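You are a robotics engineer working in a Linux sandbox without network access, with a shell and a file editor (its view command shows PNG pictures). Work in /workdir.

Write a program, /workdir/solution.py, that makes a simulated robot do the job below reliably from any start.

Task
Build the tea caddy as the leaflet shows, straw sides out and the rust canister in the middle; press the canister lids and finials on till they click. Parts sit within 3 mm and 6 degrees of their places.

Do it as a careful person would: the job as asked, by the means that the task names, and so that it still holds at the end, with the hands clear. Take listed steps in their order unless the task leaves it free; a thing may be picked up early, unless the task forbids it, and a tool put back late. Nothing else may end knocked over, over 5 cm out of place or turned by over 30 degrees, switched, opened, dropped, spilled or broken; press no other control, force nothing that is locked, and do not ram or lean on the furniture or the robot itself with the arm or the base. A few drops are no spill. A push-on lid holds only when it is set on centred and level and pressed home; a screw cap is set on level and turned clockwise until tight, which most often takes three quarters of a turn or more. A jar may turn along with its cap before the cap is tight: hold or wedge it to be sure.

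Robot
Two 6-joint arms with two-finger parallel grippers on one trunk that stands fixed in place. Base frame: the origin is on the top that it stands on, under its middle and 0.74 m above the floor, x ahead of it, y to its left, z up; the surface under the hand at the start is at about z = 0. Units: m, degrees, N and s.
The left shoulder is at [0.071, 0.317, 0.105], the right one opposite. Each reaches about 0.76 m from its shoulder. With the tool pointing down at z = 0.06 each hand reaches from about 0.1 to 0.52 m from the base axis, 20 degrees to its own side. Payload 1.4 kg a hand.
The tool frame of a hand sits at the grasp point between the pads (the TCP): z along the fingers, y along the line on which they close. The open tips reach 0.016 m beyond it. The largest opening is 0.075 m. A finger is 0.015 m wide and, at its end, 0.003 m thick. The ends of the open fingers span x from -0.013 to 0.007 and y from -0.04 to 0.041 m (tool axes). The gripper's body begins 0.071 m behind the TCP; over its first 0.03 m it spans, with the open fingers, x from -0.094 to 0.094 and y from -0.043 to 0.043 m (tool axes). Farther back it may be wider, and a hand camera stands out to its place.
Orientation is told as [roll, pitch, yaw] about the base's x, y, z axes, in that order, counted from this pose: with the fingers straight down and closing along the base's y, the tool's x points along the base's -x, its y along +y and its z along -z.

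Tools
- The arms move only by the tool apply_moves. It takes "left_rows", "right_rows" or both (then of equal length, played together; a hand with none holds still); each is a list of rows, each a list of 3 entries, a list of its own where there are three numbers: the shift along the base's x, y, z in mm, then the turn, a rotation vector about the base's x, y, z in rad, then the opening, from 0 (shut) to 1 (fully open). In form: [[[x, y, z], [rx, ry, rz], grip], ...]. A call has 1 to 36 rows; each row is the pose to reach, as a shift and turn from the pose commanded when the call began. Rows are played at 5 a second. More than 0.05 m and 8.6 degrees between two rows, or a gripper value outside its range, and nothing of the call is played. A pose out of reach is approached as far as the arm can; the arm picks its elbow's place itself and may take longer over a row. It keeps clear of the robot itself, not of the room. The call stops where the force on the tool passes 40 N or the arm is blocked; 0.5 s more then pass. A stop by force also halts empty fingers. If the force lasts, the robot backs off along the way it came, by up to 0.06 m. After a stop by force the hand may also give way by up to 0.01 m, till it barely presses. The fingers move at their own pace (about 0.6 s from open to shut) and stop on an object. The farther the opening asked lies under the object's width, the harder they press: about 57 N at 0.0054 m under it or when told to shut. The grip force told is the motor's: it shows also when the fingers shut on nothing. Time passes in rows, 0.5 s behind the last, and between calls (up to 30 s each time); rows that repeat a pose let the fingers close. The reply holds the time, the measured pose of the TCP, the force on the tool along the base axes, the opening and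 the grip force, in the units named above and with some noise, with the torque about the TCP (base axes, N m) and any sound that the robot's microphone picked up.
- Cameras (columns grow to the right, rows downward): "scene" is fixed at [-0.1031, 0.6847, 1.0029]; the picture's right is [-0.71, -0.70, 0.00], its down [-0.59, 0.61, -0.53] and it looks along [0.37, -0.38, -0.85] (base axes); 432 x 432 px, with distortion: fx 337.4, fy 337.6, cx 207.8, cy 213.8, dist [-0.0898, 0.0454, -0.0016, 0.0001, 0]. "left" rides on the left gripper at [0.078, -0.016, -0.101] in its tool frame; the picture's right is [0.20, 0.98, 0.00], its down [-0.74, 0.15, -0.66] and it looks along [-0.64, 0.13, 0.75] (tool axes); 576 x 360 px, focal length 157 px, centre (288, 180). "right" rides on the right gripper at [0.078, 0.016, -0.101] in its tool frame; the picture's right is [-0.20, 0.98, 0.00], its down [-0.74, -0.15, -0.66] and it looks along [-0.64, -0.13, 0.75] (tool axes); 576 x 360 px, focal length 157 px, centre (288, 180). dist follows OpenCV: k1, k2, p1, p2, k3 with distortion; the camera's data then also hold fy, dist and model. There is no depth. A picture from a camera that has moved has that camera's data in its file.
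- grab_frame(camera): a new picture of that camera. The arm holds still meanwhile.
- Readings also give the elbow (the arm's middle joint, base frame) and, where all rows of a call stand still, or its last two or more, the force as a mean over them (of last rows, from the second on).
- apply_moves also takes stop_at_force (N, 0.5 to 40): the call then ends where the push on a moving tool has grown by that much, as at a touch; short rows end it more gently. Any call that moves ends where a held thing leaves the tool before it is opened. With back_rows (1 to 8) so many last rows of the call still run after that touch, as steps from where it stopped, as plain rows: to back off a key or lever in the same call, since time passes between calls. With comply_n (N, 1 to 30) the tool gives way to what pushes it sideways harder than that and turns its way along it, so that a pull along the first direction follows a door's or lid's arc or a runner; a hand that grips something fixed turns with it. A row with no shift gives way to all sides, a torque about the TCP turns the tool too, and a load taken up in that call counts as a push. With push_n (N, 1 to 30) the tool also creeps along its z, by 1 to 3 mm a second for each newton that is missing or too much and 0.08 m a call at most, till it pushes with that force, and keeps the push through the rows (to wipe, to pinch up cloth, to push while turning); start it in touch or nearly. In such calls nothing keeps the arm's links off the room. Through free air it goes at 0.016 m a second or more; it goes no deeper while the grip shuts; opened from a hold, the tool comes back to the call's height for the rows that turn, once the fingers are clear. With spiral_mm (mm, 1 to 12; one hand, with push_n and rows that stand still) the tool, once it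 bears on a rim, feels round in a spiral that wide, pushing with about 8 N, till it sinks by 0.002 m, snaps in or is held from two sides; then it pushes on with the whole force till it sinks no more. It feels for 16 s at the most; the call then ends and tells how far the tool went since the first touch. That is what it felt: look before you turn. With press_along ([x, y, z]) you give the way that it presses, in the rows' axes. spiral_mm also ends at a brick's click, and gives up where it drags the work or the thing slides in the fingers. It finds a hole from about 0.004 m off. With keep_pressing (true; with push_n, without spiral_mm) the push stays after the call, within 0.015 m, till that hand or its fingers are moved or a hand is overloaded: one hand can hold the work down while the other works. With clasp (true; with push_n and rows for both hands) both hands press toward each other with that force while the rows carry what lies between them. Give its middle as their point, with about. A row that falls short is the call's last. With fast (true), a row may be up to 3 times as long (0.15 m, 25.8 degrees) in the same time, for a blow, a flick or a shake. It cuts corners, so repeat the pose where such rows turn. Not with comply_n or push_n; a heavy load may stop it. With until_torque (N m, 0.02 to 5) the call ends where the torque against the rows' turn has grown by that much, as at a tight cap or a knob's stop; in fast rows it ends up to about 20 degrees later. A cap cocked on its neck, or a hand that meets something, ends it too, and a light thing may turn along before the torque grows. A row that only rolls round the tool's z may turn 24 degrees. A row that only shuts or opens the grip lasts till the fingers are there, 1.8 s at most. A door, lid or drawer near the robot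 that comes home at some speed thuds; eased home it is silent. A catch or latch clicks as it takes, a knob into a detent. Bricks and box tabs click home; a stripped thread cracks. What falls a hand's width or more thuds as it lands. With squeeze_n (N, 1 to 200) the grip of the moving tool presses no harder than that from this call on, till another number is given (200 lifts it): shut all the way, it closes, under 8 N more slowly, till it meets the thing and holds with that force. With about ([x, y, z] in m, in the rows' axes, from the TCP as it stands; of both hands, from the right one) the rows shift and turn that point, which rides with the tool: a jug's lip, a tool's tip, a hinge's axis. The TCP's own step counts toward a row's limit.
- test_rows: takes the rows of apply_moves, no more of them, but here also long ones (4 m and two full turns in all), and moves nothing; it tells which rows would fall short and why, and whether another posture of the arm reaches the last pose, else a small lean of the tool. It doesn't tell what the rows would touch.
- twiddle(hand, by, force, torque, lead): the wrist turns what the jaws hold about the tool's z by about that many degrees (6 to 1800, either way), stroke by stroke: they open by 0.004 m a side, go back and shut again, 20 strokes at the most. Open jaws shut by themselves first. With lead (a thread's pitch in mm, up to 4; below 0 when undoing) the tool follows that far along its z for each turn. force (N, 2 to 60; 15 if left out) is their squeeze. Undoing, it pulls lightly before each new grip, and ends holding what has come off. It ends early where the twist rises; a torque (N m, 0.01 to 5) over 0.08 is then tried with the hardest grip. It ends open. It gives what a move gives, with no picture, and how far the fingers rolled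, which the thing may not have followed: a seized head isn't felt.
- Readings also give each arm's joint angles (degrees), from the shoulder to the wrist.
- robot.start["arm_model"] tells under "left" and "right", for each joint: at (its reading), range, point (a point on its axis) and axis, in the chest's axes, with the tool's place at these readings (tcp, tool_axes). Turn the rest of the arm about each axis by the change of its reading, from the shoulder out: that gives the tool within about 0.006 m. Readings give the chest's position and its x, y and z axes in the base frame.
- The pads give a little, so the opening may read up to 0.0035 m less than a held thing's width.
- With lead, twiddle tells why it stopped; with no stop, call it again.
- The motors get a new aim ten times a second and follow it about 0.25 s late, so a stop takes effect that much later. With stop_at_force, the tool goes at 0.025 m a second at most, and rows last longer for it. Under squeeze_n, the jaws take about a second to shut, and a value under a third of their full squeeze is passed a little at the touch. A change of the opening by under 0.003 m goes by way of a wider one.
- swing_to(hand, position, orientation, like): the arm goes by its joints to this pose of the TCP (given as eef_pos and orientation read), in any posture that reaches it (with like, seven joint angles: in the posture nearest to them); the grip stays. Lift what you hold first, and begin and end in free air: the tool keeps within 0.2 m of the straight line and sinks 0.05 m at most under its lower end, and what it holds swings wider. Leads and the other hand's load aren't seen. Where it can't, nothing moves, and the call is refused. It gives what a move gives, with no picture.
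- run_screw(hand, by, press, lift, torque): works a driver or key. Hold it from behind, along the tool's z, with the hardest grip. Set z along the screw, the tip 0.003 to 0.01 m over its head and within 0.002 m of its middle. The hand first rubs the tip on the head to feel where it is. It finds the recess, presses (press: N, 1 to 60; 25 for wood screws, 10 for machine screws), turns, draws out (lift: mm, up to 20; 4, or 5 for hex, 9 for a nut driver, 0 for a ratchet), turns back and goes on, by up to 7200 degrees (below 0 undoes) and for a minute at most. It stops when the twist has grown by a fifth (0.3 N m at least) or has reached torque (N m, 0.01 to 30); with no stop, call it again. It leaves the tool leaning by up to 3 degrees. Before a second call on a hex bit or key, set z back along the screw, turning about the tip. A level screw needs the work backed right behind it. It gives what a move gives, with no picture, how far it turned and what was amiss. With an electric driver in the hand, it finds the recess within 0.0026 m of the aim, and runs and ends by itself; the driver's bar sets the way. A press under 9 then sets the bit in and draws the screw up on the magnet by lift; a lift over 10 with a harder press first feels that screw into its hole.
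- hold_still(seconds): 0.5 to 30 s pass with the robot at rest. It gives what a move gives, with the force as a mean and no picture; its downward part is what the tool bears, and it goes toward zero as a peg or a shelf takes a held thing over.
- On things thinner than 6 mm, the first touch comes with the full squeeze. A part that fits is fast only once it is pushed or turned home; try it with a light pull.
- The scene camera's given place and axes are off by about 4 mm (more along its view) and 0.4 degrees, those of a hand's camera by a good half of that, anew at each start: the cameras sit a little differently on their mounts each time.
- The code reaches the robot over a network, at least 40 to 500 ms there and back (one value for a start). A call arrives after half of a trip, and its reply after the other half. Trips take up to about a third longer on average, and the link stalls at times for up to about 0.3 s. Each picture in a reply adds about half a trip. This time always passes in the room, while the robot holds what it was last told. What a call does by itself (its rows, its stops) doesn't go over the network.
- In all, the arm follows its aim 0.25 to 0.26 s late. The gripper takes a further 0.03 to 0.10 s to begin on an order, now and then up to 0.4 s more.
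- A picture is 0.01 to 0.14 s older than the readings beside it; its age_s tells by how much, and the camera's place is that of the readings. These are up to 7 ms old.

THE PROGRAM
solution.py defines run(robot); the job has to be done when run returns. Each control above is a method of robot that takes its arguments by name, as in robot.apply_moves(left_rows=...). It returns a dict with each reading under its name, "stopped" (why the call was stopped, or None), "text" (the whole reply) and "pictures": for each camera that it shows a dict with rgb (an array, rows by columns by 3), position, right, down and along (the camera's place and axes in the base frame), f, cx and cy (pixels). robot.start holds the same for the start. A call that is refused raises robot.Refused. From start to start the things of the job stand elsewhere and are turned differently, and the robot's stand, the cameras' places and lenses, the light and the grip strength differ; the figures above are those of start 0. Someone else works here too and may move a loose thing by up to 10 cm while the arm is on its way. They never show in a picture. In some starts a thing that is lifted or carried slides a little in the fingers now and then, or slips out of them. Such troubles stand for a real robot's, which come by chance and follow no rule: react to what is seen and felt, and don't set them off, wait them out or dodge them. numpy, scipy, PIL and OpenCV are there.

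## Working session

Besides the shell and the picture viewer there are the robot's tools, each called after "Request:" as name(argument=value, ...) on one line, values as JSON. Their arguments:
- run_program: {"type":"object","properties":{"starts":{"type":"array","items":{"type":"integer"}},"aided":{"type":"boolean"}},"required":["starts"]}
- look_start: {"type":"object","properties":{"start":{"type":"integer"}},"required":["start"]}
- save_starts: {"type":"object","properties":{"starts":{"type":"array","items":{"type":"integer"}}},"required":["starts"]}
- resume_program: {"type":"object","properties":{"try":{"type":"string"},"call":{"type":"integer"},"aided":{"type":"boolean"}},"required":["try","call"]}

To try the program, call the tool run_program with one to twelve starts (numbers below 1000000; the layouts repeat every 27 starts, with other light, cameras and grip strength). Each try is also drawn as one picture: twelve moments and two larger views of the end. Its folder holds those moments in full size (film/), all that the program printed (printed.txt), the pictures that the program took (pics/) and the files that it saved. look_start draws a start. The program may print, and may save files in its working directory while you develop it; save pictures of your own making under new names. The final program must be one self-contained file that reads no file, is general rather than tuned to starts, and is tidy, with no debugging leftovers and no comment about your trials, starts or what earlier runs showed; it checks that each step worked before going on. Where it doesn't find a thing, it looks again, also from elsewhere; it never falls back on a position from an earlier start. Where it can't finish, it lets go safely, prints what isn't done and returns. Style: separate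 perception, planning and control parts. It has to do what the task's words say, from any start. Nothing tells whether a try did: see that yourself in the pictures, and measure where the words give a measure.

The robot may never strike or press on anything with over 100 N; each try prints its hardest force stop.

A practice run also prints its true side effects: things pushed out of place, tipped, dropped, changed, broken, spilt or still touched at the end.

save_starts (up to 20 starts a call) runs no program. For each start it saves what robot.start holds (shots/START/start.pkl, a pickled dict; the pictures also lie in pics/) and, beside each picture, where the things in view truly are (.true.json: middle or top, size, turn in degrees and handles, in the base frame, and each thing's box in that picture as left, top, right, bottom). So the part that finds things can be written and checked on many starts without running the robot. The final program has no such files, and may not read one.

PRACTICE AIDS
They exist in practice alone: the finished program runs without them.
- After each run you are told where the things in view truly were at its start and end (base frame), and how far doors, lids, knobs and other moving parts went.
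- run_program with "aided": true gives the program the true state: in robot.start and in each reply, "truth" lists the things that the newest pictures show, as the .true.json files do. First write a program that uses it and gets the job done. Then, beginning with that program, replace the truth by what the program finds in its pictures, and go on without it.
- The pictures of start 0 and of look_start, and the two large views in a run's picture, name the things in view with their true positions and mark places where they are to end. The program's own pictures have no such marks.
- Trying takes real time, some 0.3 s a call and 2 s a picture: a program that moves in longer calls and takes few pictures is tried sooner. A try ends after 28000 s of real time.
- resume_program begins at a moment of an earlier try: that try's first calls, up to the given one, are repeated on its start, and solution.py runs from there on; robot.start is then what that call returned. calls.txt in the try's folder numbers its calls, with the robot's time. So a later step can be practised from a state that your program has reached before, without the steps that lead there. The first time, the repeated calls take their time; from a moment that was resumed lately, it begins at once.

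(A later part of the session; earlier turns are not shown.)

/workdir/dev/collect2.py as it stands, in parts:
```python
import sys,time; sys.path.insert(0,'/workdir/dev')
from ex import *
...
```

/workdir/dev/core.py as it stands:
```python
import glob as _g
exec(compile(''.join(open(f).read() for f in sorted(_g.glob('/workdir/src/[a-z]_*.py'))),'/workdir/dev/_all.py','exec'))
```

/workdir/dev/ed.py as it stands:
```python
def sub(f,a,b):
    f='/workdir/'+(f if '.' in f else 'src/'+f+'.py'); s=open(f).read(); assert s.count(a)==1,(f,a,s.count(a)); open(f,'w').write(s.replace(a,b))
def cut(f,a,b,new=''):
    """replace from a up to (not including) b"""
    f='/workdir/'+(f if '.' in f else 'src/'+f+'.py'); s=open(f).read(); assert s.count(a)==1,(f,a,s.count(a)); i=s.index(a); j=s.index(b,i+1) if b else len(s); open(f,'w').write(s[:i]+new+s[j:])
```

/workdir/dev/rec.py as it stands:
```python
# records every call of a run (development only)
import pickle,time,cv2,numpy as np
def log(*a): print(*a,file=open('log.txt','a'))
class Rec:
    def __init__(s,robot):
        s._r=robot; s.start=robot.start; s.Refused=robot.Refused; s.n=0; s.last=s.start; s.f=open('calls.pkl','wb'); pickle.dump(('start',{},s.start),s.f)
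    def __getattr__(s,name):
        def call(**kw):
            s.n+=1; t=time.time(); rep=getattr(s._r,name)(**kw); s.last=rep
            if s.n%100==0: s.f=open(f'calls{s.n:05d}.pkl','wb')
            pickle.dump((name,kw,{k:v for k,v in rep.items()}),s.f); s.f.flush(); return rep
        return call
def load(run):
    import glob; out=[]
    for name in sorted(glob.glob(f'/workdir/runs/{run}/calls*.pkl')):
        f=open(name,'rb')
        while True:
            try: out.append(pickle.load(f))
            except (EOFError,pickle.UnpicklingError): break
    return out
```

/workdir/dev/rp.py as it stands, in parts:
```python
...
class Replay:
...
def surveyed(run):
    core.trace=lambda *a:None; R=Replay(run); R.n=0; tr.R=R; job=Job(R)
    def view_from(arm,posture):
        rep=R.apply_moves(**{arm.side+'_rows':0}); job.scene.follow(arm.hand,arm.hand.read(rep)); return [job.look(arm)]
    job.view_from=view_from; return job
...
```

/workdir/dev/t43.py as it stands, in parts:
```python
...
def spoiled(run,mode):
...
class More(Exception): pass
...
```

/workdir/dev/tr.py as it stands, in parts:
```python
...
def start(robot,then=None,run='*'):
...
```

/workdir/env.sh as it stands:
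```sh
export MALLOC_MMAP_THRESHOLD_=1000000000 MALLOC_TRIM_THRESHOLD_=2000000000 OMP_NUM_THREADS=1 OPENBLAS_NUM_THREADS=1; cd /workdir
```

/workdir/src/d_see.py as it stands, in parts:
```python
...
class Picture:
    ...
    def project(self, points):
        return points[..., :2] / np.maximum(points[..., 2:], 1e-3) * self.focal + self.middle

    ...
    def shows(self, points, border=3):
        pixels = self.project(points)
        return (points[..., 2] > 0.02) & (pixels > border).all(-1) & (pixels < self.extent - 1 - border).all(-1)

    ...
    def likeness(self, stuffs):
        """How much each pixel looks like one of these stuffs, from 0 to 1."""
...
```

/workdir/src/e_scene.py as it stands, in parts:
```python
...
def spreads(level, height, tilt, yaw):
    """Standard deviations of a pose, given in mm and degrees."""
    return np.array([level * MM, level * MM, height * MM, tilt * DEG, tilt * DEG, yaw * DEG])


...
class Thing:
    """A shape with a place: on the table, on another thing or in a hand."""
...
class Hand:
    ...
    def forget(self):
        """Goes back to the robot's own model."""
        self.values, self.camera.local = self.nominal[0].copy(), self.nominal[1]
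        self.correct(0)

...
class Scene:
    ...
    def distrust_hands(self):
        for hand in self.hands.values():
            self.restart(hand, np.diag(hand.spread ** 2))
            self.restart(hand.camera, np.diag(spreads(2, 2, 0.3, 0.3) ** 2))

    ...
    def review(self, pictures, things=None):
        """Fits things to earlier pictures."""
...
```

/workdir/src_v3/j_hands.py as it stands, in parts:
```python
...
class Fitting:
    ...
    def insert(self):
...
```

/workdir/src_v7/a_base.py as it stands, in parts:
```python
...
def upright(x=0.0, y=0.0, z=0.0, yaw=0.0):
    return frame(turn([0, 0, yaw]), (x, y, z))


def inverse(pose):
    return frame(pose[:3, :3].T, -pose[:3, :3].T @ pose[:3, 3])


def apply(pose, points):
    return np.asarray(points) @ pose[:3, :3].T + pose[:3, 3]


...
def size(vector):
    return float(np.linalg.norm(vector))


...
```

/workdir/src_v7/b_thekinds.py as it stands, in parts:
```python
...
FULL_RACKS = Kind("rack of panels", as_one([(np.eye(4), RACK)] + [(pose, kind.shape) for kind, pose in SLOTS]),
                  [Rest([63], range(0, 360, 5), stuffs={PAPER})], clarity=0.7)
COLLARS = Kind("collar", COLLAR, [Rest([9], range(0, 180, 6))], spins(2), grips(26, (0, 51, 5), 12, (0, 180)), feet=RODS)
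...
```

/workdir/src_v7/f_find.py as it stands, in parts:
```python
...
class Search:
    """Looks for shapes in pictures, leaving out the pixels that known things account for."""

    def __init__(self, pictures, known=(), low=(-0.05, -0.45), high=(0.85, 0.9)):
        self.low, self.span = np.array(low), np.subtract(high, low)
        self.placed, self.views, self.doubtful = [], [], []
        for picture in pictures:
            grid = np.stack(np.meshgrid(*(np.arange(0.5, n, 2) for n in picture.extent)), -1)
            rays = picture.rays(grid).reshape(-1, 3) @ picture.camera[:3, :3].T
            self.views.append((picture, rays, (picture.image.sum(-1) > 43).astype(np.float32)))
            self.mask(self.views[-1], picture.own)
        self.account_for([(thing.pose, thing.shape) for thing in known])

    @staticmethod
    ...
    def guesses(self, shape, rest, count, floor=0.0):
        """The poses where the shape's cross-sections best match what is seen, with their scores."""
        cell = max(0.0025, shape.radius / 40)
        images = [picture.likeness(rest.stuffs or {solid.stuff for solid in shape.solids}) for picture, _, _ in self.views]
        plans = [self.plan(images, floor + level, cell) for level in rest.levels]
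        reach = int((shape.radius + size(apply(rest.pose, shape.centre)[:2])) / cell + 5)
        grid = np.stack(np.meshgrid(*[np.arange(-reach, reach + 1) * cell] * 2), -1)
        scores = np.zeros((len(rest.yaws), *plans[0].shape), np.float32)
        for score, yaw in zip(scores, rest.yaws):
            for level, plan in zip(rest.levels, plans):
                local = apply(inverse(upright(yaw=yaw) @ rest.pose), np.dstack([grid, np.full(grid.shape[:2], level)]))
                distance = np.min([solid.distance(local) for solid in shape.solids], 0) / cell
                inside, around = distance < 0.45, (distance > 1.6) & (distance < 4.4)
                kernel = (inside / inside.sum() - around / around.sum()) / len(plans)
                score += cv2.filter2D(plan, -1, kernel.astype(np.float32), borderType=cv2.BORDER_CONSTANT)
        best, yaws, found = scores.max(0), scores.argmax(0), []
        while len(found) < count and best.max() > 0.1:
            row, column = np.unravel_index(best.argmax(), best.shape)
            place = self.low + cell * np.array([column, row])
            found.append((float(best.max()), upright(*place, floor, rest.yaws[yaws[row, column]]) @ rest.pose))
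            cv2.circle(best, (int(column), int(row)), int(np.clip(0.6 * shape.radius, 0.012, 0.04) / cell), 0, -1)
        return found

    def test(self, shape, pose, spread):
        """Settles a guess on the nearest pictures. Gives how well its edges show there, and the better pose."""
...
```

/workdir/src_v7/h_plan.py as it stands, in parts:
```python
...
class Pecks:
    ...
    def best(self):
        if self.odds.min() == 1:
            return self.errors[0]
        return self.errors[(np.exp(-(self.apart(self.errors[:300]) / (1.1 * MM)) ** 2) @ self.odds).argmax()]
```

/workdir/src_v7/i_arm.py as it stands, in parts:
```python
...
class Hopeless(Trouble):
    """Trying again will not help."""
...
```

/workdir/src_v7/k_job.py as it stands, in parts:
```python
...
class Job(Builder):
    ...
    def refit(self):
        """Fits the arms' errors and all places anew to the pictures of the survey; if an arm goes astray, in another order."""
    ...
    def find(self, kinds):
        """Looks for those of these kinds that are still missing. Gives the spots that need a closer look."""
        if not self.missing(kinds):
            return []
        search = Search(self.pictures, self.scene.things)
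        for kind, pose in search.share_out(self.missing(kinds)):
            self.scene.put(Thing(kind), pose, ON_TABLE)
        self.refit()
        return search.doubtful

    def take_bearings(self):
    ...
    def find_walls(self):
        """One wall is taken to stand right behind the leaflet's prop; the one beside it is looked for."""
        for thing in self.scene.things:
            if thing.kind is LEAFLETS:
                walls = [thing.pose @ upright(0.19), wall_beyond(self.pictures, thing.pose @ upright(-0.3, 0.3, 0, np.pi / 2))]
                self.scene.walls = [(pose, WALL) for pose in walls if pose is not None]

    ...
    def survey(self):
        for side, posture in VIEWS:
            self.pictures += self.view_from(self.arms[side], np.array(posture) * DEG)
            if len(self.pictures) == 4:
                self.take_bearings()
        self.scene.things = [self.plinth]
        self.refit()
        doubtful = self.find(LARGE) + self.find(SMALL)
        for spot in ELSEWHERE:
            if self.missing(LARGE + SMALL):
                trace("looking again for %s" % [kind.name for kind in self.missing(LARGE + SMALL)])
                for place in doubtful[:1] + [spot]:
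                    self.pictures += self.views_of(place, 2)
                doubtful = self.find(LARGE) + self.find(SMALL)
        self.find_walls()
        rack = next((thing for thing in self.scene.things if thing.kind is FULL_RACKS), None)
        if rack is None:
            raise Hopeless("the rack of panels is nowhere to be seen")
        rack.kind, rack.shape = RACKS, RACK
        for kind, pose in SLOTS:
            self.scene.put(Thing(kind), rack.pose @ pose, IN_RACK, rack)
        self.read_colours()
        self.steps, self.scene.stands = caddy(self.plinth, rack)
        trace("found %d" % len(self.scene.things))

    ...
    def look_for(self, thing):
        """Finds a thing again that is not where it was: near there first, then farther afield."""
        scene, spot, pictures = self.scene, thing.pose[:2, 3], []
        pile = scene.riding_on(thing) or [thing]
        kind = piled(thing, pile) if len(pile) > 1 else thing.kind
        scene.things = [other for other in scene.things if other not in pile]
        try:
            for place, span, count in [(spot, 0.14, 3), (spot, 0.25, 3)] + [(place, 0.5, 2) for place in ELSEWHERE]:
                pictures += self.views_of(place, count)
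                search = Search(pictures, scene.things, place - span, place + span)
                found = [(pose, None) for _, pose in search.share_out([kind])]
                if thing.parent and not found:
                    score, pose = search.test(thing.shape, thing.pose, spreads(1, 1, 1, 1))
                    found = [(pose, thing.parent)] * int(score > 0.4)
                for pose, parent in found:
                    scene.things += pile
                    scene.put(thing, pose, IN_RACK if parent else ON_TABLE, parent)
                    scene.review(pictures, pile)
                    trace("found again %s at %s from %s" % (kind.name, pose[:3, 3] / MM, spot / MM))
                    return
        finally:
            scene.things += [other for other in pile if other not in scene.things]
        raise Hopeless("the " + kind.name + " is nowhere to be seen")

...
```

View /workdir/v/a.png

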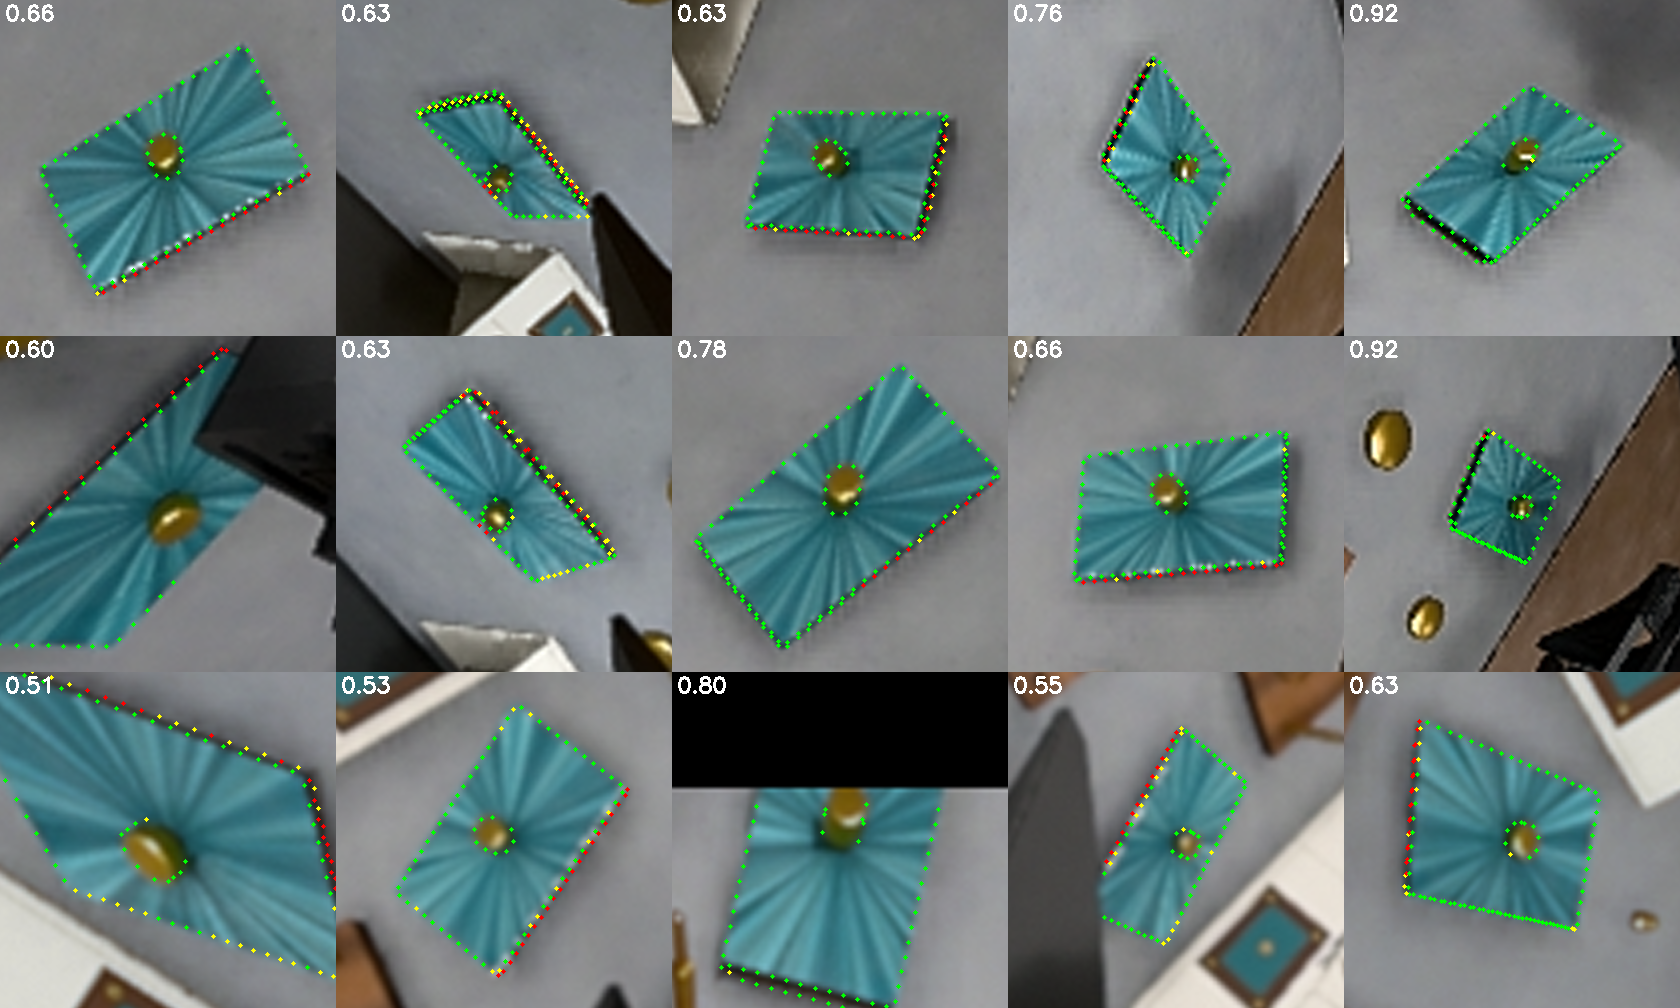

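View /workdir/v/b.png

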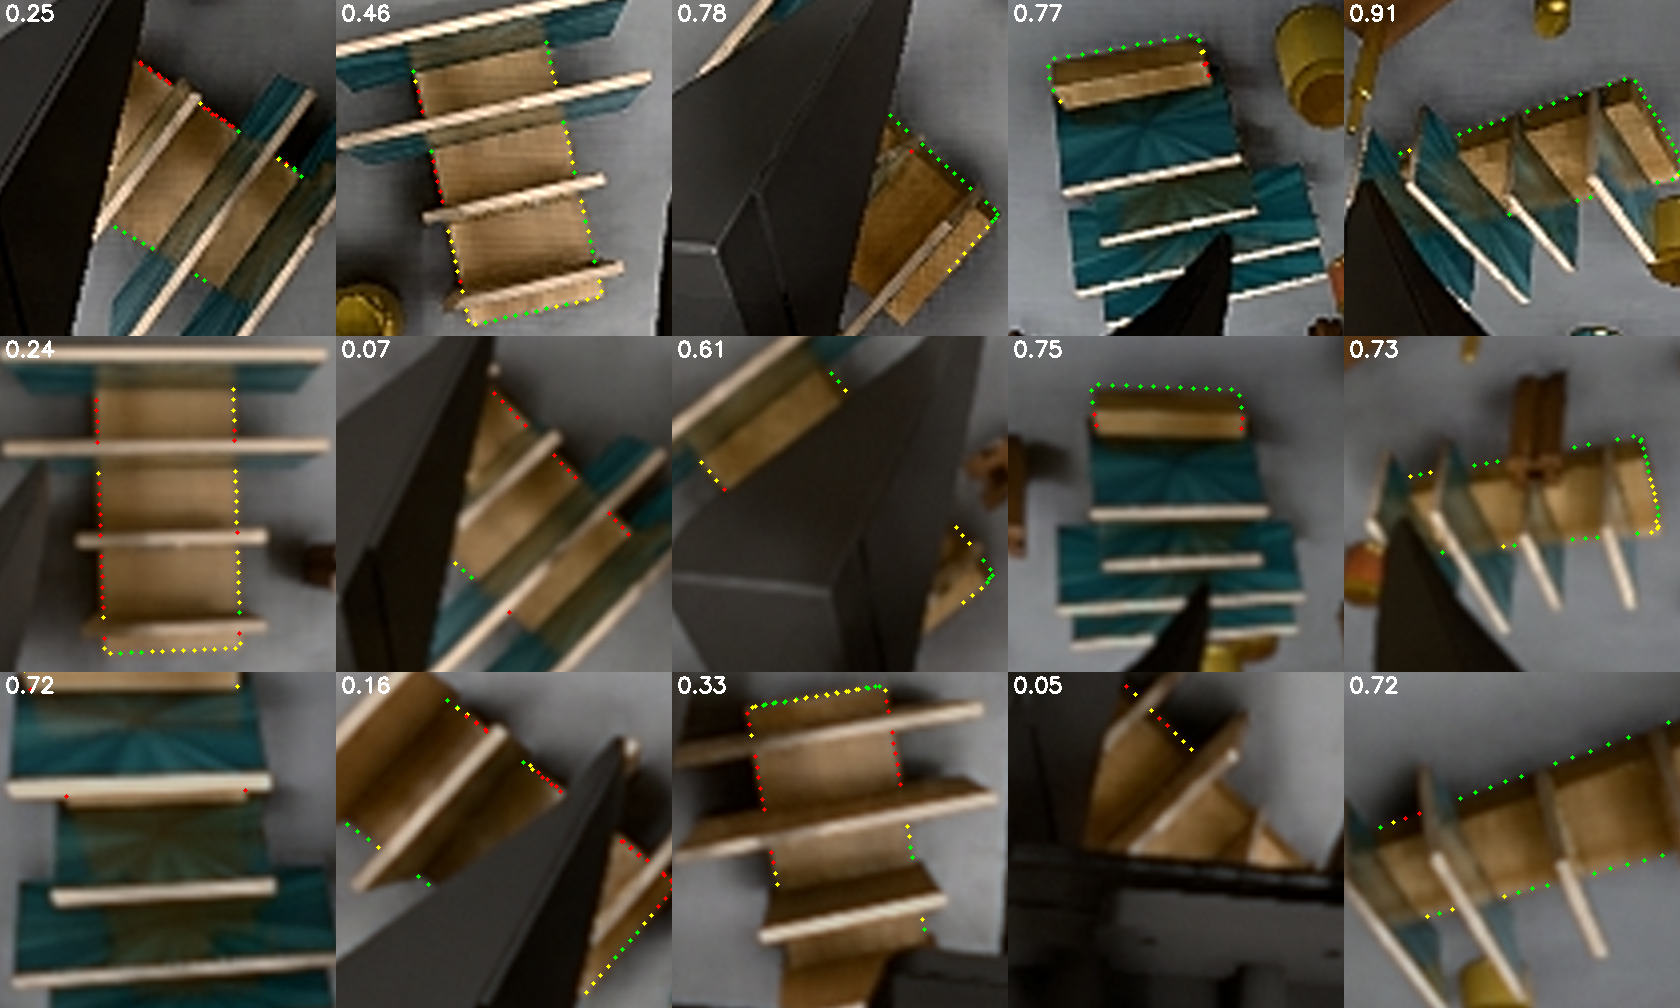

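```bash
cd /workdir; . ./env.sh; cd dev; (timeout 560 python t43.py blue+blur,dark+noise,bright,red+blur 028_start51 027_start38 > /tmp/a.txt 2>&1 &  timeout 560 python t43.py blue+blur,dark+noise,bright,green+blur 024_start42 022_start62 > /tmp/b.txt 2>&1; wait); cat /tmp/a.txt /tmp/b.txt
```

```text
blue+blur 028_start51 can:0.58 canister l:0.74 collar:0.76 finial:0.66 leaflet:0.65 post:0.68 rack of pa:0.35 sunburst l:0.53 
blue+blur 027_start38 can:0.63 canister l:0.80 collar:0.63 finial:0.48 leaflet:0.63 post:0.68 rack of pa:0.40 sunburst l:0.60 
dark+noise 028_start51 can:0.42 canister l:0.48 finial:0.53 leaflet:0.40 post:0.45 MISSING ['collar', 'sunburst lid', 'rack of panels', 'teal canister', 'post']
dark+noise 027_start38 can:0.54 canister l:0.80 collar:0.55 finial:0.51 leaflet:0.45 post:0.51 sunburst l:0.55 MISSING ['rack of panels', 'post', 'post']
bright 028_start51 can:0.67 canister l:0.82 collar:0.84 finial:0.77 leaflet:0.49 post:0.77 rack of pa:0.37 sunburst l:0.61 
bright 027_start38 can:0.72 canister l:0.87 collar:0.78 finial:0.53 leaflet:0.45 post:0.72 rack of pa:0.35 sunburst l:0.69 
red+blur 028_start51 can:0.57 canister l:0.73 collar:0.76 finial:0.65 leaflet:0.65 post:0.68 rack of pa:0.36 sunburst l:0.53 
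blue+blur 024_start42 can:0.50 canister l:0.80 collar:0.79 finial:0.67 leaflet:0.68 post:0.66 rack of pa:0.39 sunburst l:0.60 MISSING ['rust canister'] OFF golden canister 335
blue+blur 022_start62 can:0.54 canister l:0.79 collar:0.77 finial:0.58 leaflet:0.53 post:0.63 rack of pa:0.33 sunburst l:0.56 
dark+noise 024_start42 can:0.52 canister l:0.77 collar:0.66 finial:0.68 leaflet:0.40 post:0.54 sunburst l:0.58 MISSING ['rack of panels', 'teal canister']
dark+noise 022_start62 can:0.47 canister l:0.75 collar:0.57 finial:0.52 post:0.50 sunburst l:0.43 MISSING ['leaflet', 'rack of panels', 'post', 'post', 'post']
bright 024_start42 can:0.54 collar:0.87 finial:0.79 leaflet:0.53 post:0.71 rack of pa:0.36 sunburst l:0.68 MISSING ['canister lid', 'canister lid', 'canister lid']
bright 022_start62 can:0.63 collar:0.82 finial:0.64 leaflet:0.48 post:0.71 rack of pa:0.37 sunburst l:0.64 MISSING ['canister lid', 'canister lid', 'canister lid']
green+blur 024_start42 can:0.50 canister l:0.80 collar:0.79 finial:0.67 leaflet:0.71 post:0.66 rack of pa:0.39 sunburst l:0.61 
```

Request:
save_starts(starts=[500,501,502,503,504,505,506,507,508,509,510,511,512,513,514,515,516,517,518,519])

```text
shots/500: start.pkl, pics/000_scene.true.json, pics/000_right.true.json, pics/000_left.true.json
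shots/501: start.pkl, pics/000_scene.true.json, pics/000_right.true.json, pics/000_left.true.json
shots/502: start.pkl, pics/000_scene.true.json, pics/000_right.true.json, pics/000_left.true.json
shots/503: start.pkl, pics/000_scene.true.json, pics/000_right.true.json, pics/000_left.true.json
shots/504: start.pkl, pics/000_scene.true.json, pics/000_right.true.json, pics/000_left.true.json
shots/505: start.pkl, pics/000_scene.true.json, pics/000_right.true.json, pics/000_left.true.json
shots/506: start.pkl, pics/000_scene.true.json, pics/000_right.true.json, pics/000_left.true.json
shots/507: start.pkl, pics/000_scene.true.json, pics/000_right.true.json, pics/000_left.true.json
shots/508: start.pkl, pics/000_scene.true.json, pics/000_right.true.json, pics/000_left.true.json
shots/509: start.pkl, pics/000_scene.true.json, pics/000_right.true.json, pics/000_left.true.json
shots/510: start.pkl, pics/000_scene.true.json, pics/000_right.true.json, pics/000_left.true.json
shots/511: start.pkl, pics/000_scene.true.json, pics/000_right.true.json, pics/000_left.true.json
shots/512: start.pkl, pics/000_scene.true.json, pics/000_right.true.json, pics/000_left.true.json
shots/513: start.pkl, pics/000_scene.true.json, pics/000_right.true.json, pics/000_left.true.json
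shots/514: start.pkl, pics/000_scene.true.json, pics/000_right.true.json, pics/000_left.true.json
shots/515: start.pkl, pics/000_scene.true.json, pics/000_right.true.json, pics/000_left.true.json
shots/516: start.pkl, pics/000_scene.true.json, pics/000_right.true.json, pics/000_left.true.json
shots/517: start.pkl, pics/000_scene.true.json, pics/000_right.true.json, pics/000_left.true.json
shots/518: start.pkl, pics/000_scene.true.json, pics/000_right.true.json, pics/000_left.true.json
shots/519: start.pkl, pics/000_scene.true.json, pics/000_right.true.json, pics/000_left.true.json
```

Request:
save_starts(starts=[520,521,522,523,524,525,526,527,528,529,530,531,532,533,534,535,536,537,538,539])

```text
shots/520: start.pkl, pics/000_scene.true.json, pics/000_right.true.json, pics/000_left.true.json
shots/521: start.pkl, pics/000_scene.true.json, pics/000_right.true.json, pics/000_left.true.json
shots/522: start.pkl, pics/000_scene.true.json, pics/000_right.true.json, pics/000_left.true.json
shots/523: start.pkl, pics/000_scene.true.json, pics/000_right.true.json, pics/000_left.true.json
shots/524: start.pkl, pics/000_scene.true.json, pics/000_right.true.json, pics/000_left.true.json
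shots/525: start.pkl, pics/000_scene.true.json, pics/000_right.true.json, pics/000_left.true.json
shots/526: start.pkl, pics/000_scene.true.json, pics/000_right.true.json, pics/000_left.true.json
shots/527: start.pkl, pics/000_scene.true.json, pics/000_right.true.json, pics/000_left.true.json
shots/528: start.pkl, pics/000_scene.true.json, pics/000_right.true.json, pics/000_left.true.json
shots/529: start.pkl, pics/000_scene.true.json, pics/000_right.true.json, pics/000_left.true.json
shots/530: start.pkl, pics/000_scene.true.json, pics/000_right.true.json, pics/000_left.true.json
shots/531: start.pkl, pics/000_scene.true.json, pics/000_right.true.json, pics/000_left.true.json
shots/532: start.pkl, pics/000_scene.true.json, pics/000_right.true.json, pics/000_left.true.json
shots/533: start.pkl, pics/000_scene.true.json, pics/000_right.true.json, pics/000_left.true.json
shots/534: start.pkl, pics/000_scene.true.json, pics/000_right.true.json, pics/000_left.true.json
shots/535: start.pkl, pics/000_scene.true.json, pics/000_right.true.json, pics/000_left.true.json
shots/536: start.pkl, pics/000_scene.true.json, pics/000_right.true.json, pics/000_left.true.json
shots/537: start.pkl, pics/000_scene.true.json, pics/000_right.true.json, pics/000_left.true.json
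shots/538: start.pkl, pics/000_scene.true.json, pics/000_right.true.json, pics/000_left.true.json
shots/539: start.pkl, pics/000_scene.true.json, pics/000_right.true.json, pics/000_left.true.json
```

Request:
save_starts(starts=[540,541,542,543,544,545,546,547,548,549,550,551,552,553,554,555,556,557,558,559])

```text
shots/540: start.pkl, pics/000_scene.true.json, pics/000_right.true.json, pics/000_left.true.json
shots/541: start.pkl, pics/000_scene.true.json, pics/000_right.true.json, pics/000_left.true.json
shots/542: start.pkl, pics/000_scene.true.json, pics/000_right.true.json, pics/000_left.true.json
shots/543: start.pkl, pics/000_scene.true.json, pics/000_right.true.json, pics/000_left.true.json
shots/544: start.pkl, pics/000_scene.true.json, pics/000_right.true.json, pics/000_left.true.json
shots/545: start.pkl, pics/000_scene.true.json, pics/000_right.true.json, pics/000_left.true.json
shots/546: start.pkl, pics/000_scene.true.json, pics/000_right.true.json, pics/000_left.true.json
shots/547: start.pkl, pics/000_scene.true.json, pics/000_right.true.json, pics/000_left.true.json
shots/548: start.pkl, pics/000_scene.true.json, pics/000_right.true.json, pics/000_left.true.json
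shots/549: start.pkl, pics/000_scene.true.json, pics/000_right.true.json, pics/000_left.true.json
shots/550: start.pkl, pics/000_scene.true.json, pics/000_right.true.json, pics/000_left.true.json
shots/551: start.pkl, pics/000_scene.true.json, pics/000_right.true.json, pics/000_left.true.json
shots/552: start.pkl, pics/000_scene.true.json, pics/000_right.true.json, pics/000_left.true.json
shots/553: start.pkl, pics/000_scene.true.json, pics/000_right.true.json, pics/000_left.true.json
shots/554: start.pkl, pics/000_scene.true.json, pics/000_right.true.json, pics/000_left.true.json
shots/555: start.pkl, pics/000_scene.true.json, pics/000_right.true.json, pics/000_left.true.json
shots/556: start.pkl, pics/000_scene.true.json, pics/000_right.true.json, pics/000_left.true.json
shots/557: start.pkl, pics/000_scene.true.json, pics/000_right.true.json, pics/000_left.true.json
shots/558: start.pkl, pics/000_scene.true.json, pics/000_right.true.json, pics/000_left.true.json
shots/559: start.pkl, pics/000_scene.true.json, pics/000_right.true.json, pics/000_left.true.json
```

Request:
save_starts(starts=[560,561,562,563,564,565,566,567,568,569,570,571,572,573,574,575,576,577,578,579])

```text
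shots/560: start.pkl, pics/000_scene.true.json, pics/000_right.true.json, pics/000_left.true.json
shots/561: start.pkl, pics/000_scene.true.json, pics/000_right.true.json, pics/000_left.true.json
shots/562: start.pkl, pics/000_scene.true.json, pics/000_right.true.json, pics/000_left.true.json
shots/563: start.pkl, pics/000_scene.true.json, pics/000_right.true.json, pics/000_left.true.json
shots/564: start.pkl, pics/000_scene.true.json, pics/000_right.true.json, pics/000_left.true.json
shots/565: start.pkl, pics/000_scene.true.json, pics/000_right.true.json, pics/000_left.true.json
shots/566: start.pkl, pics/000_scene.true.json, pics/000_right.true.json, pics/000_left.true.json
shots/567: start.pkl, pics/000_scene.true.json, pics/000_right.true.json, pics/000_left.true.json
shots/568: start.pkl, pics/000_scene.true.json, pics/000_right.true.json, pics/000_left.true.json
shots/569: start.pkl, pics/000_scene.true.json, pics/000_right.true.json, pics/000_left.true.json
shots/570: start.pkl, pics/000_scene.true.json, pics/000_right.true.json, pics/000_left.true.json
shots/571: start.pkl, pics/000_scene.true.json, pics/000_right.true.json, pics/000_left.true.json
shots/572: start.pkl, pics/000_scene.true.json, pics/000_right.true.json, pics/000_left.true.json
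shots/573: start.pkl, pics/000_scene.true.json, pics/000_right.true.json, pics/000_left.true.json
shots/574: start.pkl, pics/000_scene.true.json, pics/000_right.true.json, pics/000_left.true.json
shots/575: start.pkl, pics/000_scene.true.json, pics/000_right.true.json, pics/000_left.true.json
shots/576: start.pkl, pics/000_scene.true.json, pics/000_right.true.json, pics/000_left.true.json
shots/577: start.pkl, pics/000_scene.true.json, pics/000_right.true.json, pics/000_left.true.json
shots/578: start.pkl, pics/000_scene.true.json, pics/000_right.true.json, pics/000_left.true.json
shots/579: start.pkl, pics/000_scene.true.json, pics/000_right.true.json, pics/000_left.true.json
```

```bash
cd /workdir; . ./env.sh; cat > dev/t46.py <<'EOF'
from dv import *
from rec import load
import glob,os
np.set_printoptions(precision=3,suppress=True)
def seek(sh,g,ws=(0.09,0.05,0.025,0.015)):
    for w in ws:
        c=sh[np.linalg.norm(sh-g,axis=1)<w]; g=np.median(c,axis=0) if len(c)>300 else g
    return g
starts={}
for d in sorted(glob.glob('/workdir/shots/*'),key=lambda p:int(os.path.basename(p))): starts[int(os.path.basename(d))]=pickle.load(open(d+'/start.pkl','rb'))
for d in sorted(glob.glob('/workdir/runs/*')):
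    n=int(d.split('start')[-1].split('_')[0])
    if n not in starts and os.path.exists(d+'/calls.pkl'): starts[n]=load(os.path.basename(d))[0][2]
T=[]
for n,s in starts.items():
    for k,side in enumerate(('left','right')):
        rgb=s['pictures'][side]['rgb'].astype(np.float32); px=rgb[::4,::4].reshape(-1,3); sh=px/(px.sum(1,keepdims=True)+1e-6); ok=(px.sum(1)>150)&(px.max(1)<235)
        g=seek(sh[ok],np.median(sh[ok],axis=0)); near=ok&(np.linalg.norm(sh-g,axis=1)<.03); table=np.percentile(px[near].mean(1),70)
        l=rgb.mean(-1); hp=l-cv2.GaussianBlur(l,(0,0),1.5); noise=np.median(abs(hp[::4,::4].ravel()[near]))*1.48
        ch=rgb[...,0]-rgb[...,2]; cn=np.median(abs((ch-cv2.GaussianBlur(ch,(0,0),3))[::4,::4].ravel()[near]))*1.48
        g1=np.hypot(*np.gradient(l)); g2=np.hypot(*np.gradient(cv2.GaussianBlur(l,(0,0),2))); m=(g2>np.percentile(g2,98))
        sharp=np.percentile(g1[m],90)/np.percentile(g2[m],90)
        T.append((n,k,g[0]-g[2],2*g[1]-g[0]-g[2],table,noise,cn,sharp,(rgb.max(-1)>250).mean()))
T=np.array(T); np.save('/tmp/cams.npy',T)
for j,name in enumerate(['warm','leafy','table','noise','cnoise','sharp','clipped'],2):
    o=np.argsort(T[:,j]); print(name,np.percentile(T[:,j],[5,50,95]),'low',[(int(T[i,0]),int(T[i,1]),round(T[i,j],3)) for i in o[:5]],'high',[(int(T[i,0]),int(T[i,1]),round(T[i,j],3)) for i in o[-5:]])
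EOF
cd dev; python t46.py | sed 's/np.float64//g'
```

```text
warm [-0.032  0.011  0.043] low [(514, 0, (-0.078)), (13, 0, (-0.062)), (20, 0, (-0.054)), (39, 1, (-0.051)), (547, 1, (-0.043))] high [(62, 0, (0.06)), (25, 1, (0.063)), (559, 0, (0.065)), (538, 0, (0.068)), (37, 0, (0.139))]
leafy [-0.011  0.002  0.016] low [(37, 0, (-0.047)), (559, 0, (-0.02)), (7, 0, (-0.019)), (40, 1, (-0.017)), (24, 0, (-0.016))] high [(502, 1, (0.02)), (56, 1, (0.02)), (513, 0, (0.02)), (507, 1, (0.023)), (62, 1, (0.024))]
table [117.667 141.667 170.   ] low [(579, 0, (107.333)), (518, 1, (108.667)), (525, 0, (109.667)), (567, 0, (111.0)), (568, 0, (112.333))] high [(45, 0, (180.0)), (524, 1, (180.667)), (4, 1, (189.333)), (5, 1, (191.333)), (577, 1, (194.0))]
noise [0.833 0.965 1.151] low [(551, 0, (0.777)), (559, 0, (0.784)), (51, 0, (0.8)), (579, 0, (0.808)), (564, 0, (0.81))] high [(556, 0, (1.215)), (550, 0, (1.23)), (523, 0, (1.242)), (502, 0, (1.256)), (54, 1, (1.301))]
cnoise [0.814 0.894 0.979] low [(558, 0, (0.78)), (579, 0, (0.784)), (559, 0, (0.786)), (560, 0, (0.793)), (504, 0, (0.798))] high [(523, 0, (0.998)), (10, 0, (1.008)), (54, 1, (1.045)), (43, 0, (1.049)), (37, 0, (1.131))]
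sharp [2.075 2.584 3.332] low [(534, 1, (1.777)), (564, 0, (1.852)), (569, 1, (1.859)), (3, 1, (1.892)), (51, 1, (1.917))] high [(54, 1, (3.483)), (1, 0, (3.526)), (524, 0, (3.615)), (59, 0, (3.663)), (5, 0, (3.716))]
clipped [0.    0.002 0.067] low [(19, 0, (0.0)), (23, 0, (0.0)), (568, 0, (0.0)), (504, 0, (0.0)), (579, 0, (0.0))] high [(26, 1, (0.083)), (539, 1, (0.083)), (577, 1, (0.084)), (37, 0, (0.087)), (550, 1, (0.091))]
```

```bash
cd /workdir; . ./env.sh; sed -i 's/stuffs={PAPER})\], clarity=0.7)/stuffs={PAPER})], clarity=0.6)/' src/b_thekinds.py; grep -n "clarity=0.6" src/b_thekinds.py | cut -c1-120; cat > dev/t47.py <<'EOF'
from t43 import *
job=spoiled(sys.argv[1],'bright'); ref=pickle.load(open(f'/tmp/ref_{sys.argv[1]}.pkl','rb'))
job.views_of=lambda *a:(_ for _ in ()).throw(More())
try: job.survey()
except More: pass
rows=[]
for n,q in ref:
    if n=='canister lid':
        print(q[:3,3]); tiles=[]
        for p in sorted(job.pictures,key=lambda p:size(p.camera[:3,3]-q[:3,3])):
            spot=apply(inverse(p.camera),q[:3,3])
            if not p.shows(spot,5) or len(tiles)>=5: continue
            c=p.project(spot); K=4; H=42; M=np.array([[K,0,(H-c[0])*K],[0,K,(H-c[1])*K]])
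            t=cv2.warpAffine(np.clip(p.image,0,255).astype(np.uint8),M,(2*H*K,2*H*K),flags=cv2.INTER_CUBIC).copy(); cv2.putText(t,p.hand.side+str(p.grey.round(2)),(5,20),0,.6,(255,0,0),2); tiles.append(t)
        rows.append(np.hstack(tiles+[tiles[0]*0]*(5-len(tiles))))
cv2.imwrite('/workdir/v/a.png',np.vstack(rows)[...,::-1])
EOF
cd dev; python t47.py 024_start42
```

```text
92:                  [Rest([63], range(0, 360, 5), stuffs={PAPER})], clarity=0.6)
[ 0.4 -0.2 -0.0]
[ 0.3 -0.2 -0.0]
[ 0.2 -0.3 -0.0]
```

View /workdir/v/a.png

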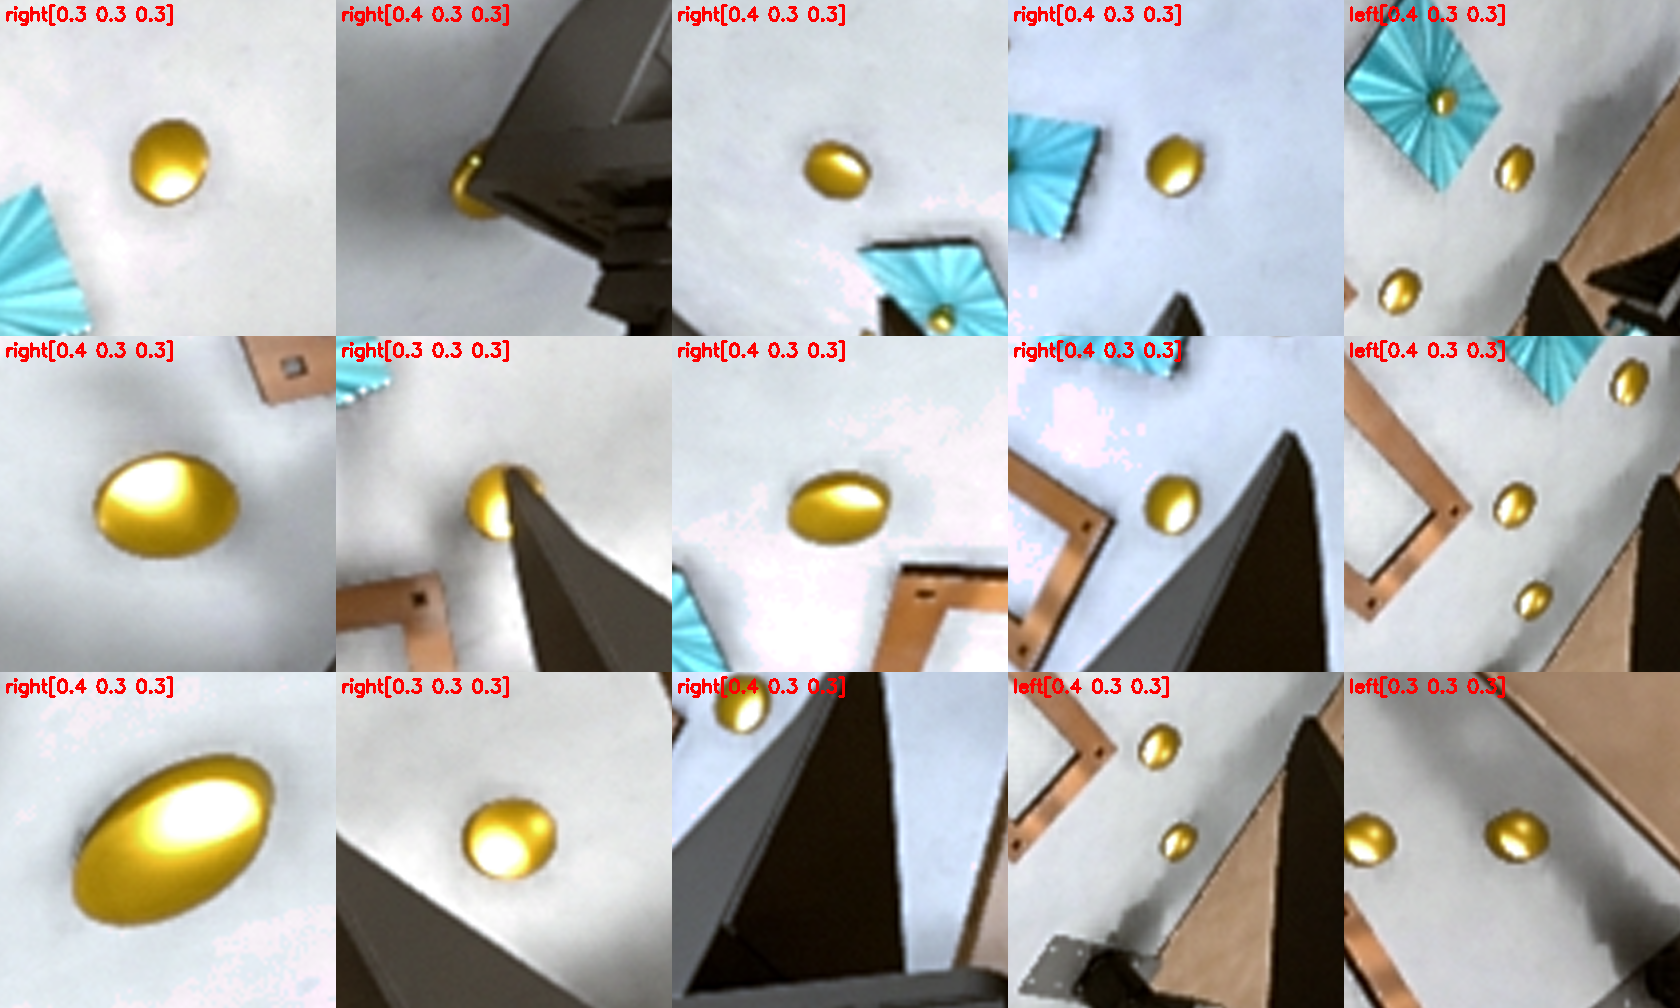

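```bash
cd /workdir; . ./env.sh; cat > dev/t48.py <<'EOF'
from t43 import *
np.set_printoptions(precision=3)
mode=sys.argv[2]
job=spoiled(sys.argv[1],mode); ref=pickle.load(open(f'/tmp/ref_{sys.argv[1]}.pkl','rb'))
job.views_of=lambda *a:(_ for _ in ()).throw(More())
try: job.survey()
except More: pass
S=Search(job.pictures,[t for t in job.scene.things if t.kind is not CAPS])
print([q[:2,3] for n,q in ref if n=='canister lid'])
for s,g in S.guesses(CAP,CAPS.rests[0],13): print(round(s,2),g[:2,3],round(S.test(CAP,g,spreads(3.5,.5,.3,.1))[0],2))
print([(p.hand.side,p.agreement) for p in job.pictures])
plan=S.plan([p.likeness({BRASS}) for p in job.pictures],.007,.0025)
cv2.imwrite('/workdir/v/a.png',cv2.resize((plan*255).astype(np.uint8),None,fx=1.5,fy=1.5))
EOF
cd dev; python t48.py 024_start42 bright
```

```text
[array([ 0.443, -0.202]), array([ 0.287, -0.165]), array([ 0.221, -0.273])]
0.88 [0.485 0.868] 0.18
0.87 [0.500 0.868] 0.16
0.86 [0.450 0.868] 0.18
0.86 [0.420 0.868] 0.17
0.86 [0.545 0.868] 0.17
0.86 [0.467 0.868] 0.18
0.86 [0.560 0.868] 0.16
0.86 [0.515 0.868] 0.17
0.85 [0.530 0.868] 0.18
0.85 [0.435 0.868] 0.18
0.85 [0.405 0.868] 0.16
0.85 [0.575 0.868] 0.15
0.85 [0.372 0.868] 0.14
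[('left', np.int64(1039)), ('left', np.int64(575)), ('left', np.int64(738)), ('left', np.int64(1086)), ('left', np.int64(988)), ('left', np.int64(781)), ('left', np.int64(520)), ('left', np.int64(885)), ('right', np.int64(1096)), ('right', np.int64(714)), ('right', np.int64(497)), ('right', np.int64(873))]
```

```bash
cd /workdir; . ./env.sh; cat > /tmp/e1.py <<'EOF'
import sys; sys.path.insert(0,'/workdir/dev')
from ed import *
sub('f_find','''    """Looks for shapes in pictures, leaving out the pixels that known things account for."""

    def __init__(self, pictures, known=(), low=(-0.05, -0.45), high=(0.85, 0.9)):
        self.low, self.span = np.array(low), np.subtract(high, low)
''','''    """Looks for shapes in pictures, on this side of the walls, leaving out the pixels that known things account for."""

    def __init__(self, pictures, known=(), walls=(), low=(-0.05, -0.45), high=(0.85, 0.9)):
        self.walls, self.low, self.span = walls, np.array(low), np.subtract(high, low)
''')
sub('f_find','''        best, yaws, found = scores.max(0), scores.argmax(0), []
''','''        best, yaws, found = scores.max(0), scores.argmax(0), []
        places = self.low + cell * np.dstack(np.indices(best.shape)[::-1])
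        for wall, _ in self.walls:
            best[(places - wall[:2, 3]) @ wall[:2, 0] > 0] = 0
''')
sub('f_find','''            place = self.low + cell * np.array([column, row])
            found.append((float(best.max()), upright(*place, floor, rest.yaws[yaws[row, column]]) @ rest.pose))
''','''            found.append((float(best.max()), upright(*places[row, column], floor, rest.yaws[yaws[row, column]]) @ rest.pose))
''')
sub('k_job','Search(self.pictures, self.scene.things)','Search(self.pictures, self.scene.things, self.scene.walls)')
sub('k_job','Search(pictures, scene.things, place - span, place + span)','Search(pictures, scene.things, scene.walls, place - span, place + span)')
EOF
python /tmp/e1.py; grep -n "Search(" src/*.py dev/tr.py | cut -c1-170; cd dev; sed -i 's/S=Search(job.pictures,\[t for t in job.scene.things if t.kind is not CAPS\])/S=Search(job.pictures,[t for t in job.scene.things if t.kind is not CAPS],job.scene.walls); print([(w[:2,3],w[:2,0]) for w,_ in job.scene.walls])/' t48.py; (python t48.py 024_start42 bright > /tmp/a.txt & python t43.py bright 022_start62 028_start52; wait); cat /tmp/a.txt
```

```text
src/k_job.py:54:        search = Search(self.pictures, self.scene.things, self.scene.walls)
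src/k_job.py:61:        guesses = [(*guess, picture) for picture in self.pictures for guess in Search([picture]).guesses(PLINTH, PLINTHS.rests[0], 1)]
src/k_job.py:145:                search = Search(pictures, scene.things, scene.walls, place - span, place + span)
bright 022_start62 can:0.63 canister l:0.87 collar:0.82 finial:0.64 leaflet:0.48 post:0.71 rack of pa:0.37 sunburst l:0.64 
bright 028_start52 can:0.75 canister l:0.90 collar:0.88 finial:0.88 leaflet:0.44 post:0.70 rack of pa:0.44 sunburst l:0.63 
[(array([0.744, 0.275]), array([ 1.000, -0.006])), (array([0.257, 0.843]), array([0.006, 1.000]))]
[array([ 0.443, -0.202]), array([ 0.287, -0.165]), array([ 0.221, -0.273])]
0.8 [ 0.443 -0.203] 0.92
0.77 [ 0.288 -0.165] 0.91
0.73 [ 0.223 -0.273] 0.92
0.64 [0.007 0.025] 0.17
0.64 [0.040 0.288] 0.27
0.63 [0.053 0.320] 0.21
0.62 [ 0.445 -0.190] 0.92
0.61 [ 0.445 -0.215] 0.93
0.61 [ 0.455 -0.205] 0.92
0.59 [ 0.018 -0.340] 0.19
0.58 [ 0.290 -0.153] 0.88
0.58 [ 0.027 -0.353] 0.15
0.57 [ 0.290 -0.177] 0.9
[('left', np.int64(1039)), ('left', np.int64(609)), ('left', np.int64(777)), ('left', np.int64(1097)), ('left', np.int64(988)), ('left', np.int64(829)), ('left', np.int64(520)), ('left', np.int64(885)), ('right', np.int64(1122)), ('right', np.int64(752)), ('right', np.int64(568)), ('right', np.int64(943))]
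```

```bash
cd /workdir; . ./env.sh; cat > /tmp/e1.py <<'EOF'
import sys; sys.path.insert(0,'/workdir/dev')
from ed import *
sub('k_job','''        guesses = [(*guess, picture) for picture in self.pictures for guess in Search([picture]).guesses(PLINTH, PLINTHS.rests[0], 1)]
        _, pose, first = max(guesses, key=lambda guess: guess[0])
        self.plinth = self.scene.put(Thing(PLINTHS), pose, spreads(12, 0.05, 0.03, 5))
        self.scene.review([first] + self.pictures)
        self.refit()
        self.find([LEAFLETS])
        self.find_walls()
''','''        """Finds the plinth, by which the arms' errors are first measured, then the leaflet and the walls."""
        plinth = Thing(PLINTHS)
        guesses = [(*guess, picture) for picture in self.pictures
                   for guess in Search([picture]).guesses(PLINTH, PLINTHS.rests[0], 2)]
        for _, pose, first in sorted(guesses, key=lambda guess: -guess[0]):
            first.hand.forget()
            self.scene.distrust_hands()
            self.scene.put(plinth, pose, spreads(12, 0.05, 0.03, 5))
            self.scene.review([first] + self.pictures)
            self.refit()
            if sum(picture.agreement > 0 for picture in self.pictures) > 2:
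                self.plinth = plinth
                self.find([LEAFLETS])
                return self.find_walls()
        self.scene.things = []
        for picture in self.pictures:
            picture.hand.forget()
        self.scene.review(self.pictures)
''')
sub('k_job','''            if len(self.pictures) == 4:
                self.take_bearings()
''','''            if len(self.pictures) >= 4 and not self.plinth:
                self.take_bearings()
        if not self.plinth:
            raise Hopeless("the plinth is nowhere to be seen")
''')
EOF
python /tmp/e1.py; grep -n "def look" -A12 src/i_arm.py src/j_hands.py | head -60; cd dev; cat > t49.py <<'EOF'
from rp import *
for run in sys.argv[1:]:
    job=surveyed(run)
    for side,posture in VIEWS[:4]: job.pictures+=job.view_from(job.arms[side],np.array(posture)*DEG)
    job.find=lambda k:None
    job.take_bearings(); print(run,[int(p.agreement) for p in job.pictures],job.plinth is not None,flush=True)
EOF
(python t49.py 028_start37 028_start51 028_start52 028_start59 027_start32 027_start38 027_start45 027_start46 & python t49.py 024_start42 024_start43 024_start44 023_start39 023_start40 023_start41 022_start62 022_start64 022_start65 022_start72 019_start50 019_start56; wait)
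```

```text
src/i_arm.py:172:    def look(self):
src/i_arm.py-173-        picture = Picture(self.call(self.robot.grab_frame, camera=self.side)["pictures"][self.side], self.hand)
src/i_arm.py-174-        self.hand.grey = picture.grey
src/i_arm.py-175-        return picture
--
src/j_hands.py:17:    def look(self, arm):
src/j_hands.py-18-        """Takes a picture and fits the scene to it. A held thing whose pattern has moved may have slid in the fingers."""
src/j_hands.py-19-        scene, picture = self.scene, arm.look()
src/j_hands.py-20-        scene.locate(picture)
src/j_hands.py-21-        slid = arm.load and not arm.load.edge_on and not picture.repeats(arm.snapshot, picture.owners(picture.own, 1) == 0)
src/j_hands.py-22-        if slid:
src/j_hands.py-23-            scene.loosen(arm.load, in_grip(0.15, 0, 0.8, 0.8, 0.15), arm.hand.hanging)
src/j_hands.py-24-        if not arm.load:
src/j_hands.py-25-            scene.observe(picture, [arm.hand.gripper])
src/j_hands.py-26-        scene.observe(picture)
src/j_hands.py-27-        if slid and arm.load.seen and arm.load.surprise > 6:
src/j_hands.py-28-            scene.loosen(arm.load, in_grip(0.4, 0, 3, 3, 0.3), arm.hand.hanging)
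src/j_hands.py-29-            scene.fit(picture, arm.load, arm.load.quality - 0.03)
028_start37 [301, 406, 335, 489] True
024_start42 [358, 303, 135, 463] True
028_start51 [330, 384, 259, 493] True
024_start43 [326, 400, 213, 496] True
028_start52 [325, 370, 146, 412] True
024_start44 [338, 373, 191, 484] True
028_start59 [336, 335, 139, 401] True
023_start39 [295, 390, 212, 511] True
027_start32 [340, 344, 158, 408] True
023_start40 [312, 390, 250, 483] True
027_start38 [343, 365, 291, 470] True
023_start41 [293, 405, 216, 431] True
027_start45 [308, 365, 330, 469] True
022_start62 [118, 310, 317, 452] True
027_start46 [271, 369, 294, 471] True
022_start64 [305, 407, 347, 495] True
022_start65 [356, 371, 289, 470] True
022_start72 [307, 364, 333, 471] True
019_start50 [304, 358, 287, 464] True
019_start56 [311, 329, 159, 351] True
```

```bash
cd /workdir; cp /tmp/runner.py solution.py; cat solution.py
```

```text
import sys; sys.path.insert(0,'/workdir/dev'); import tr
def run(robot): tr.start(robot)
```

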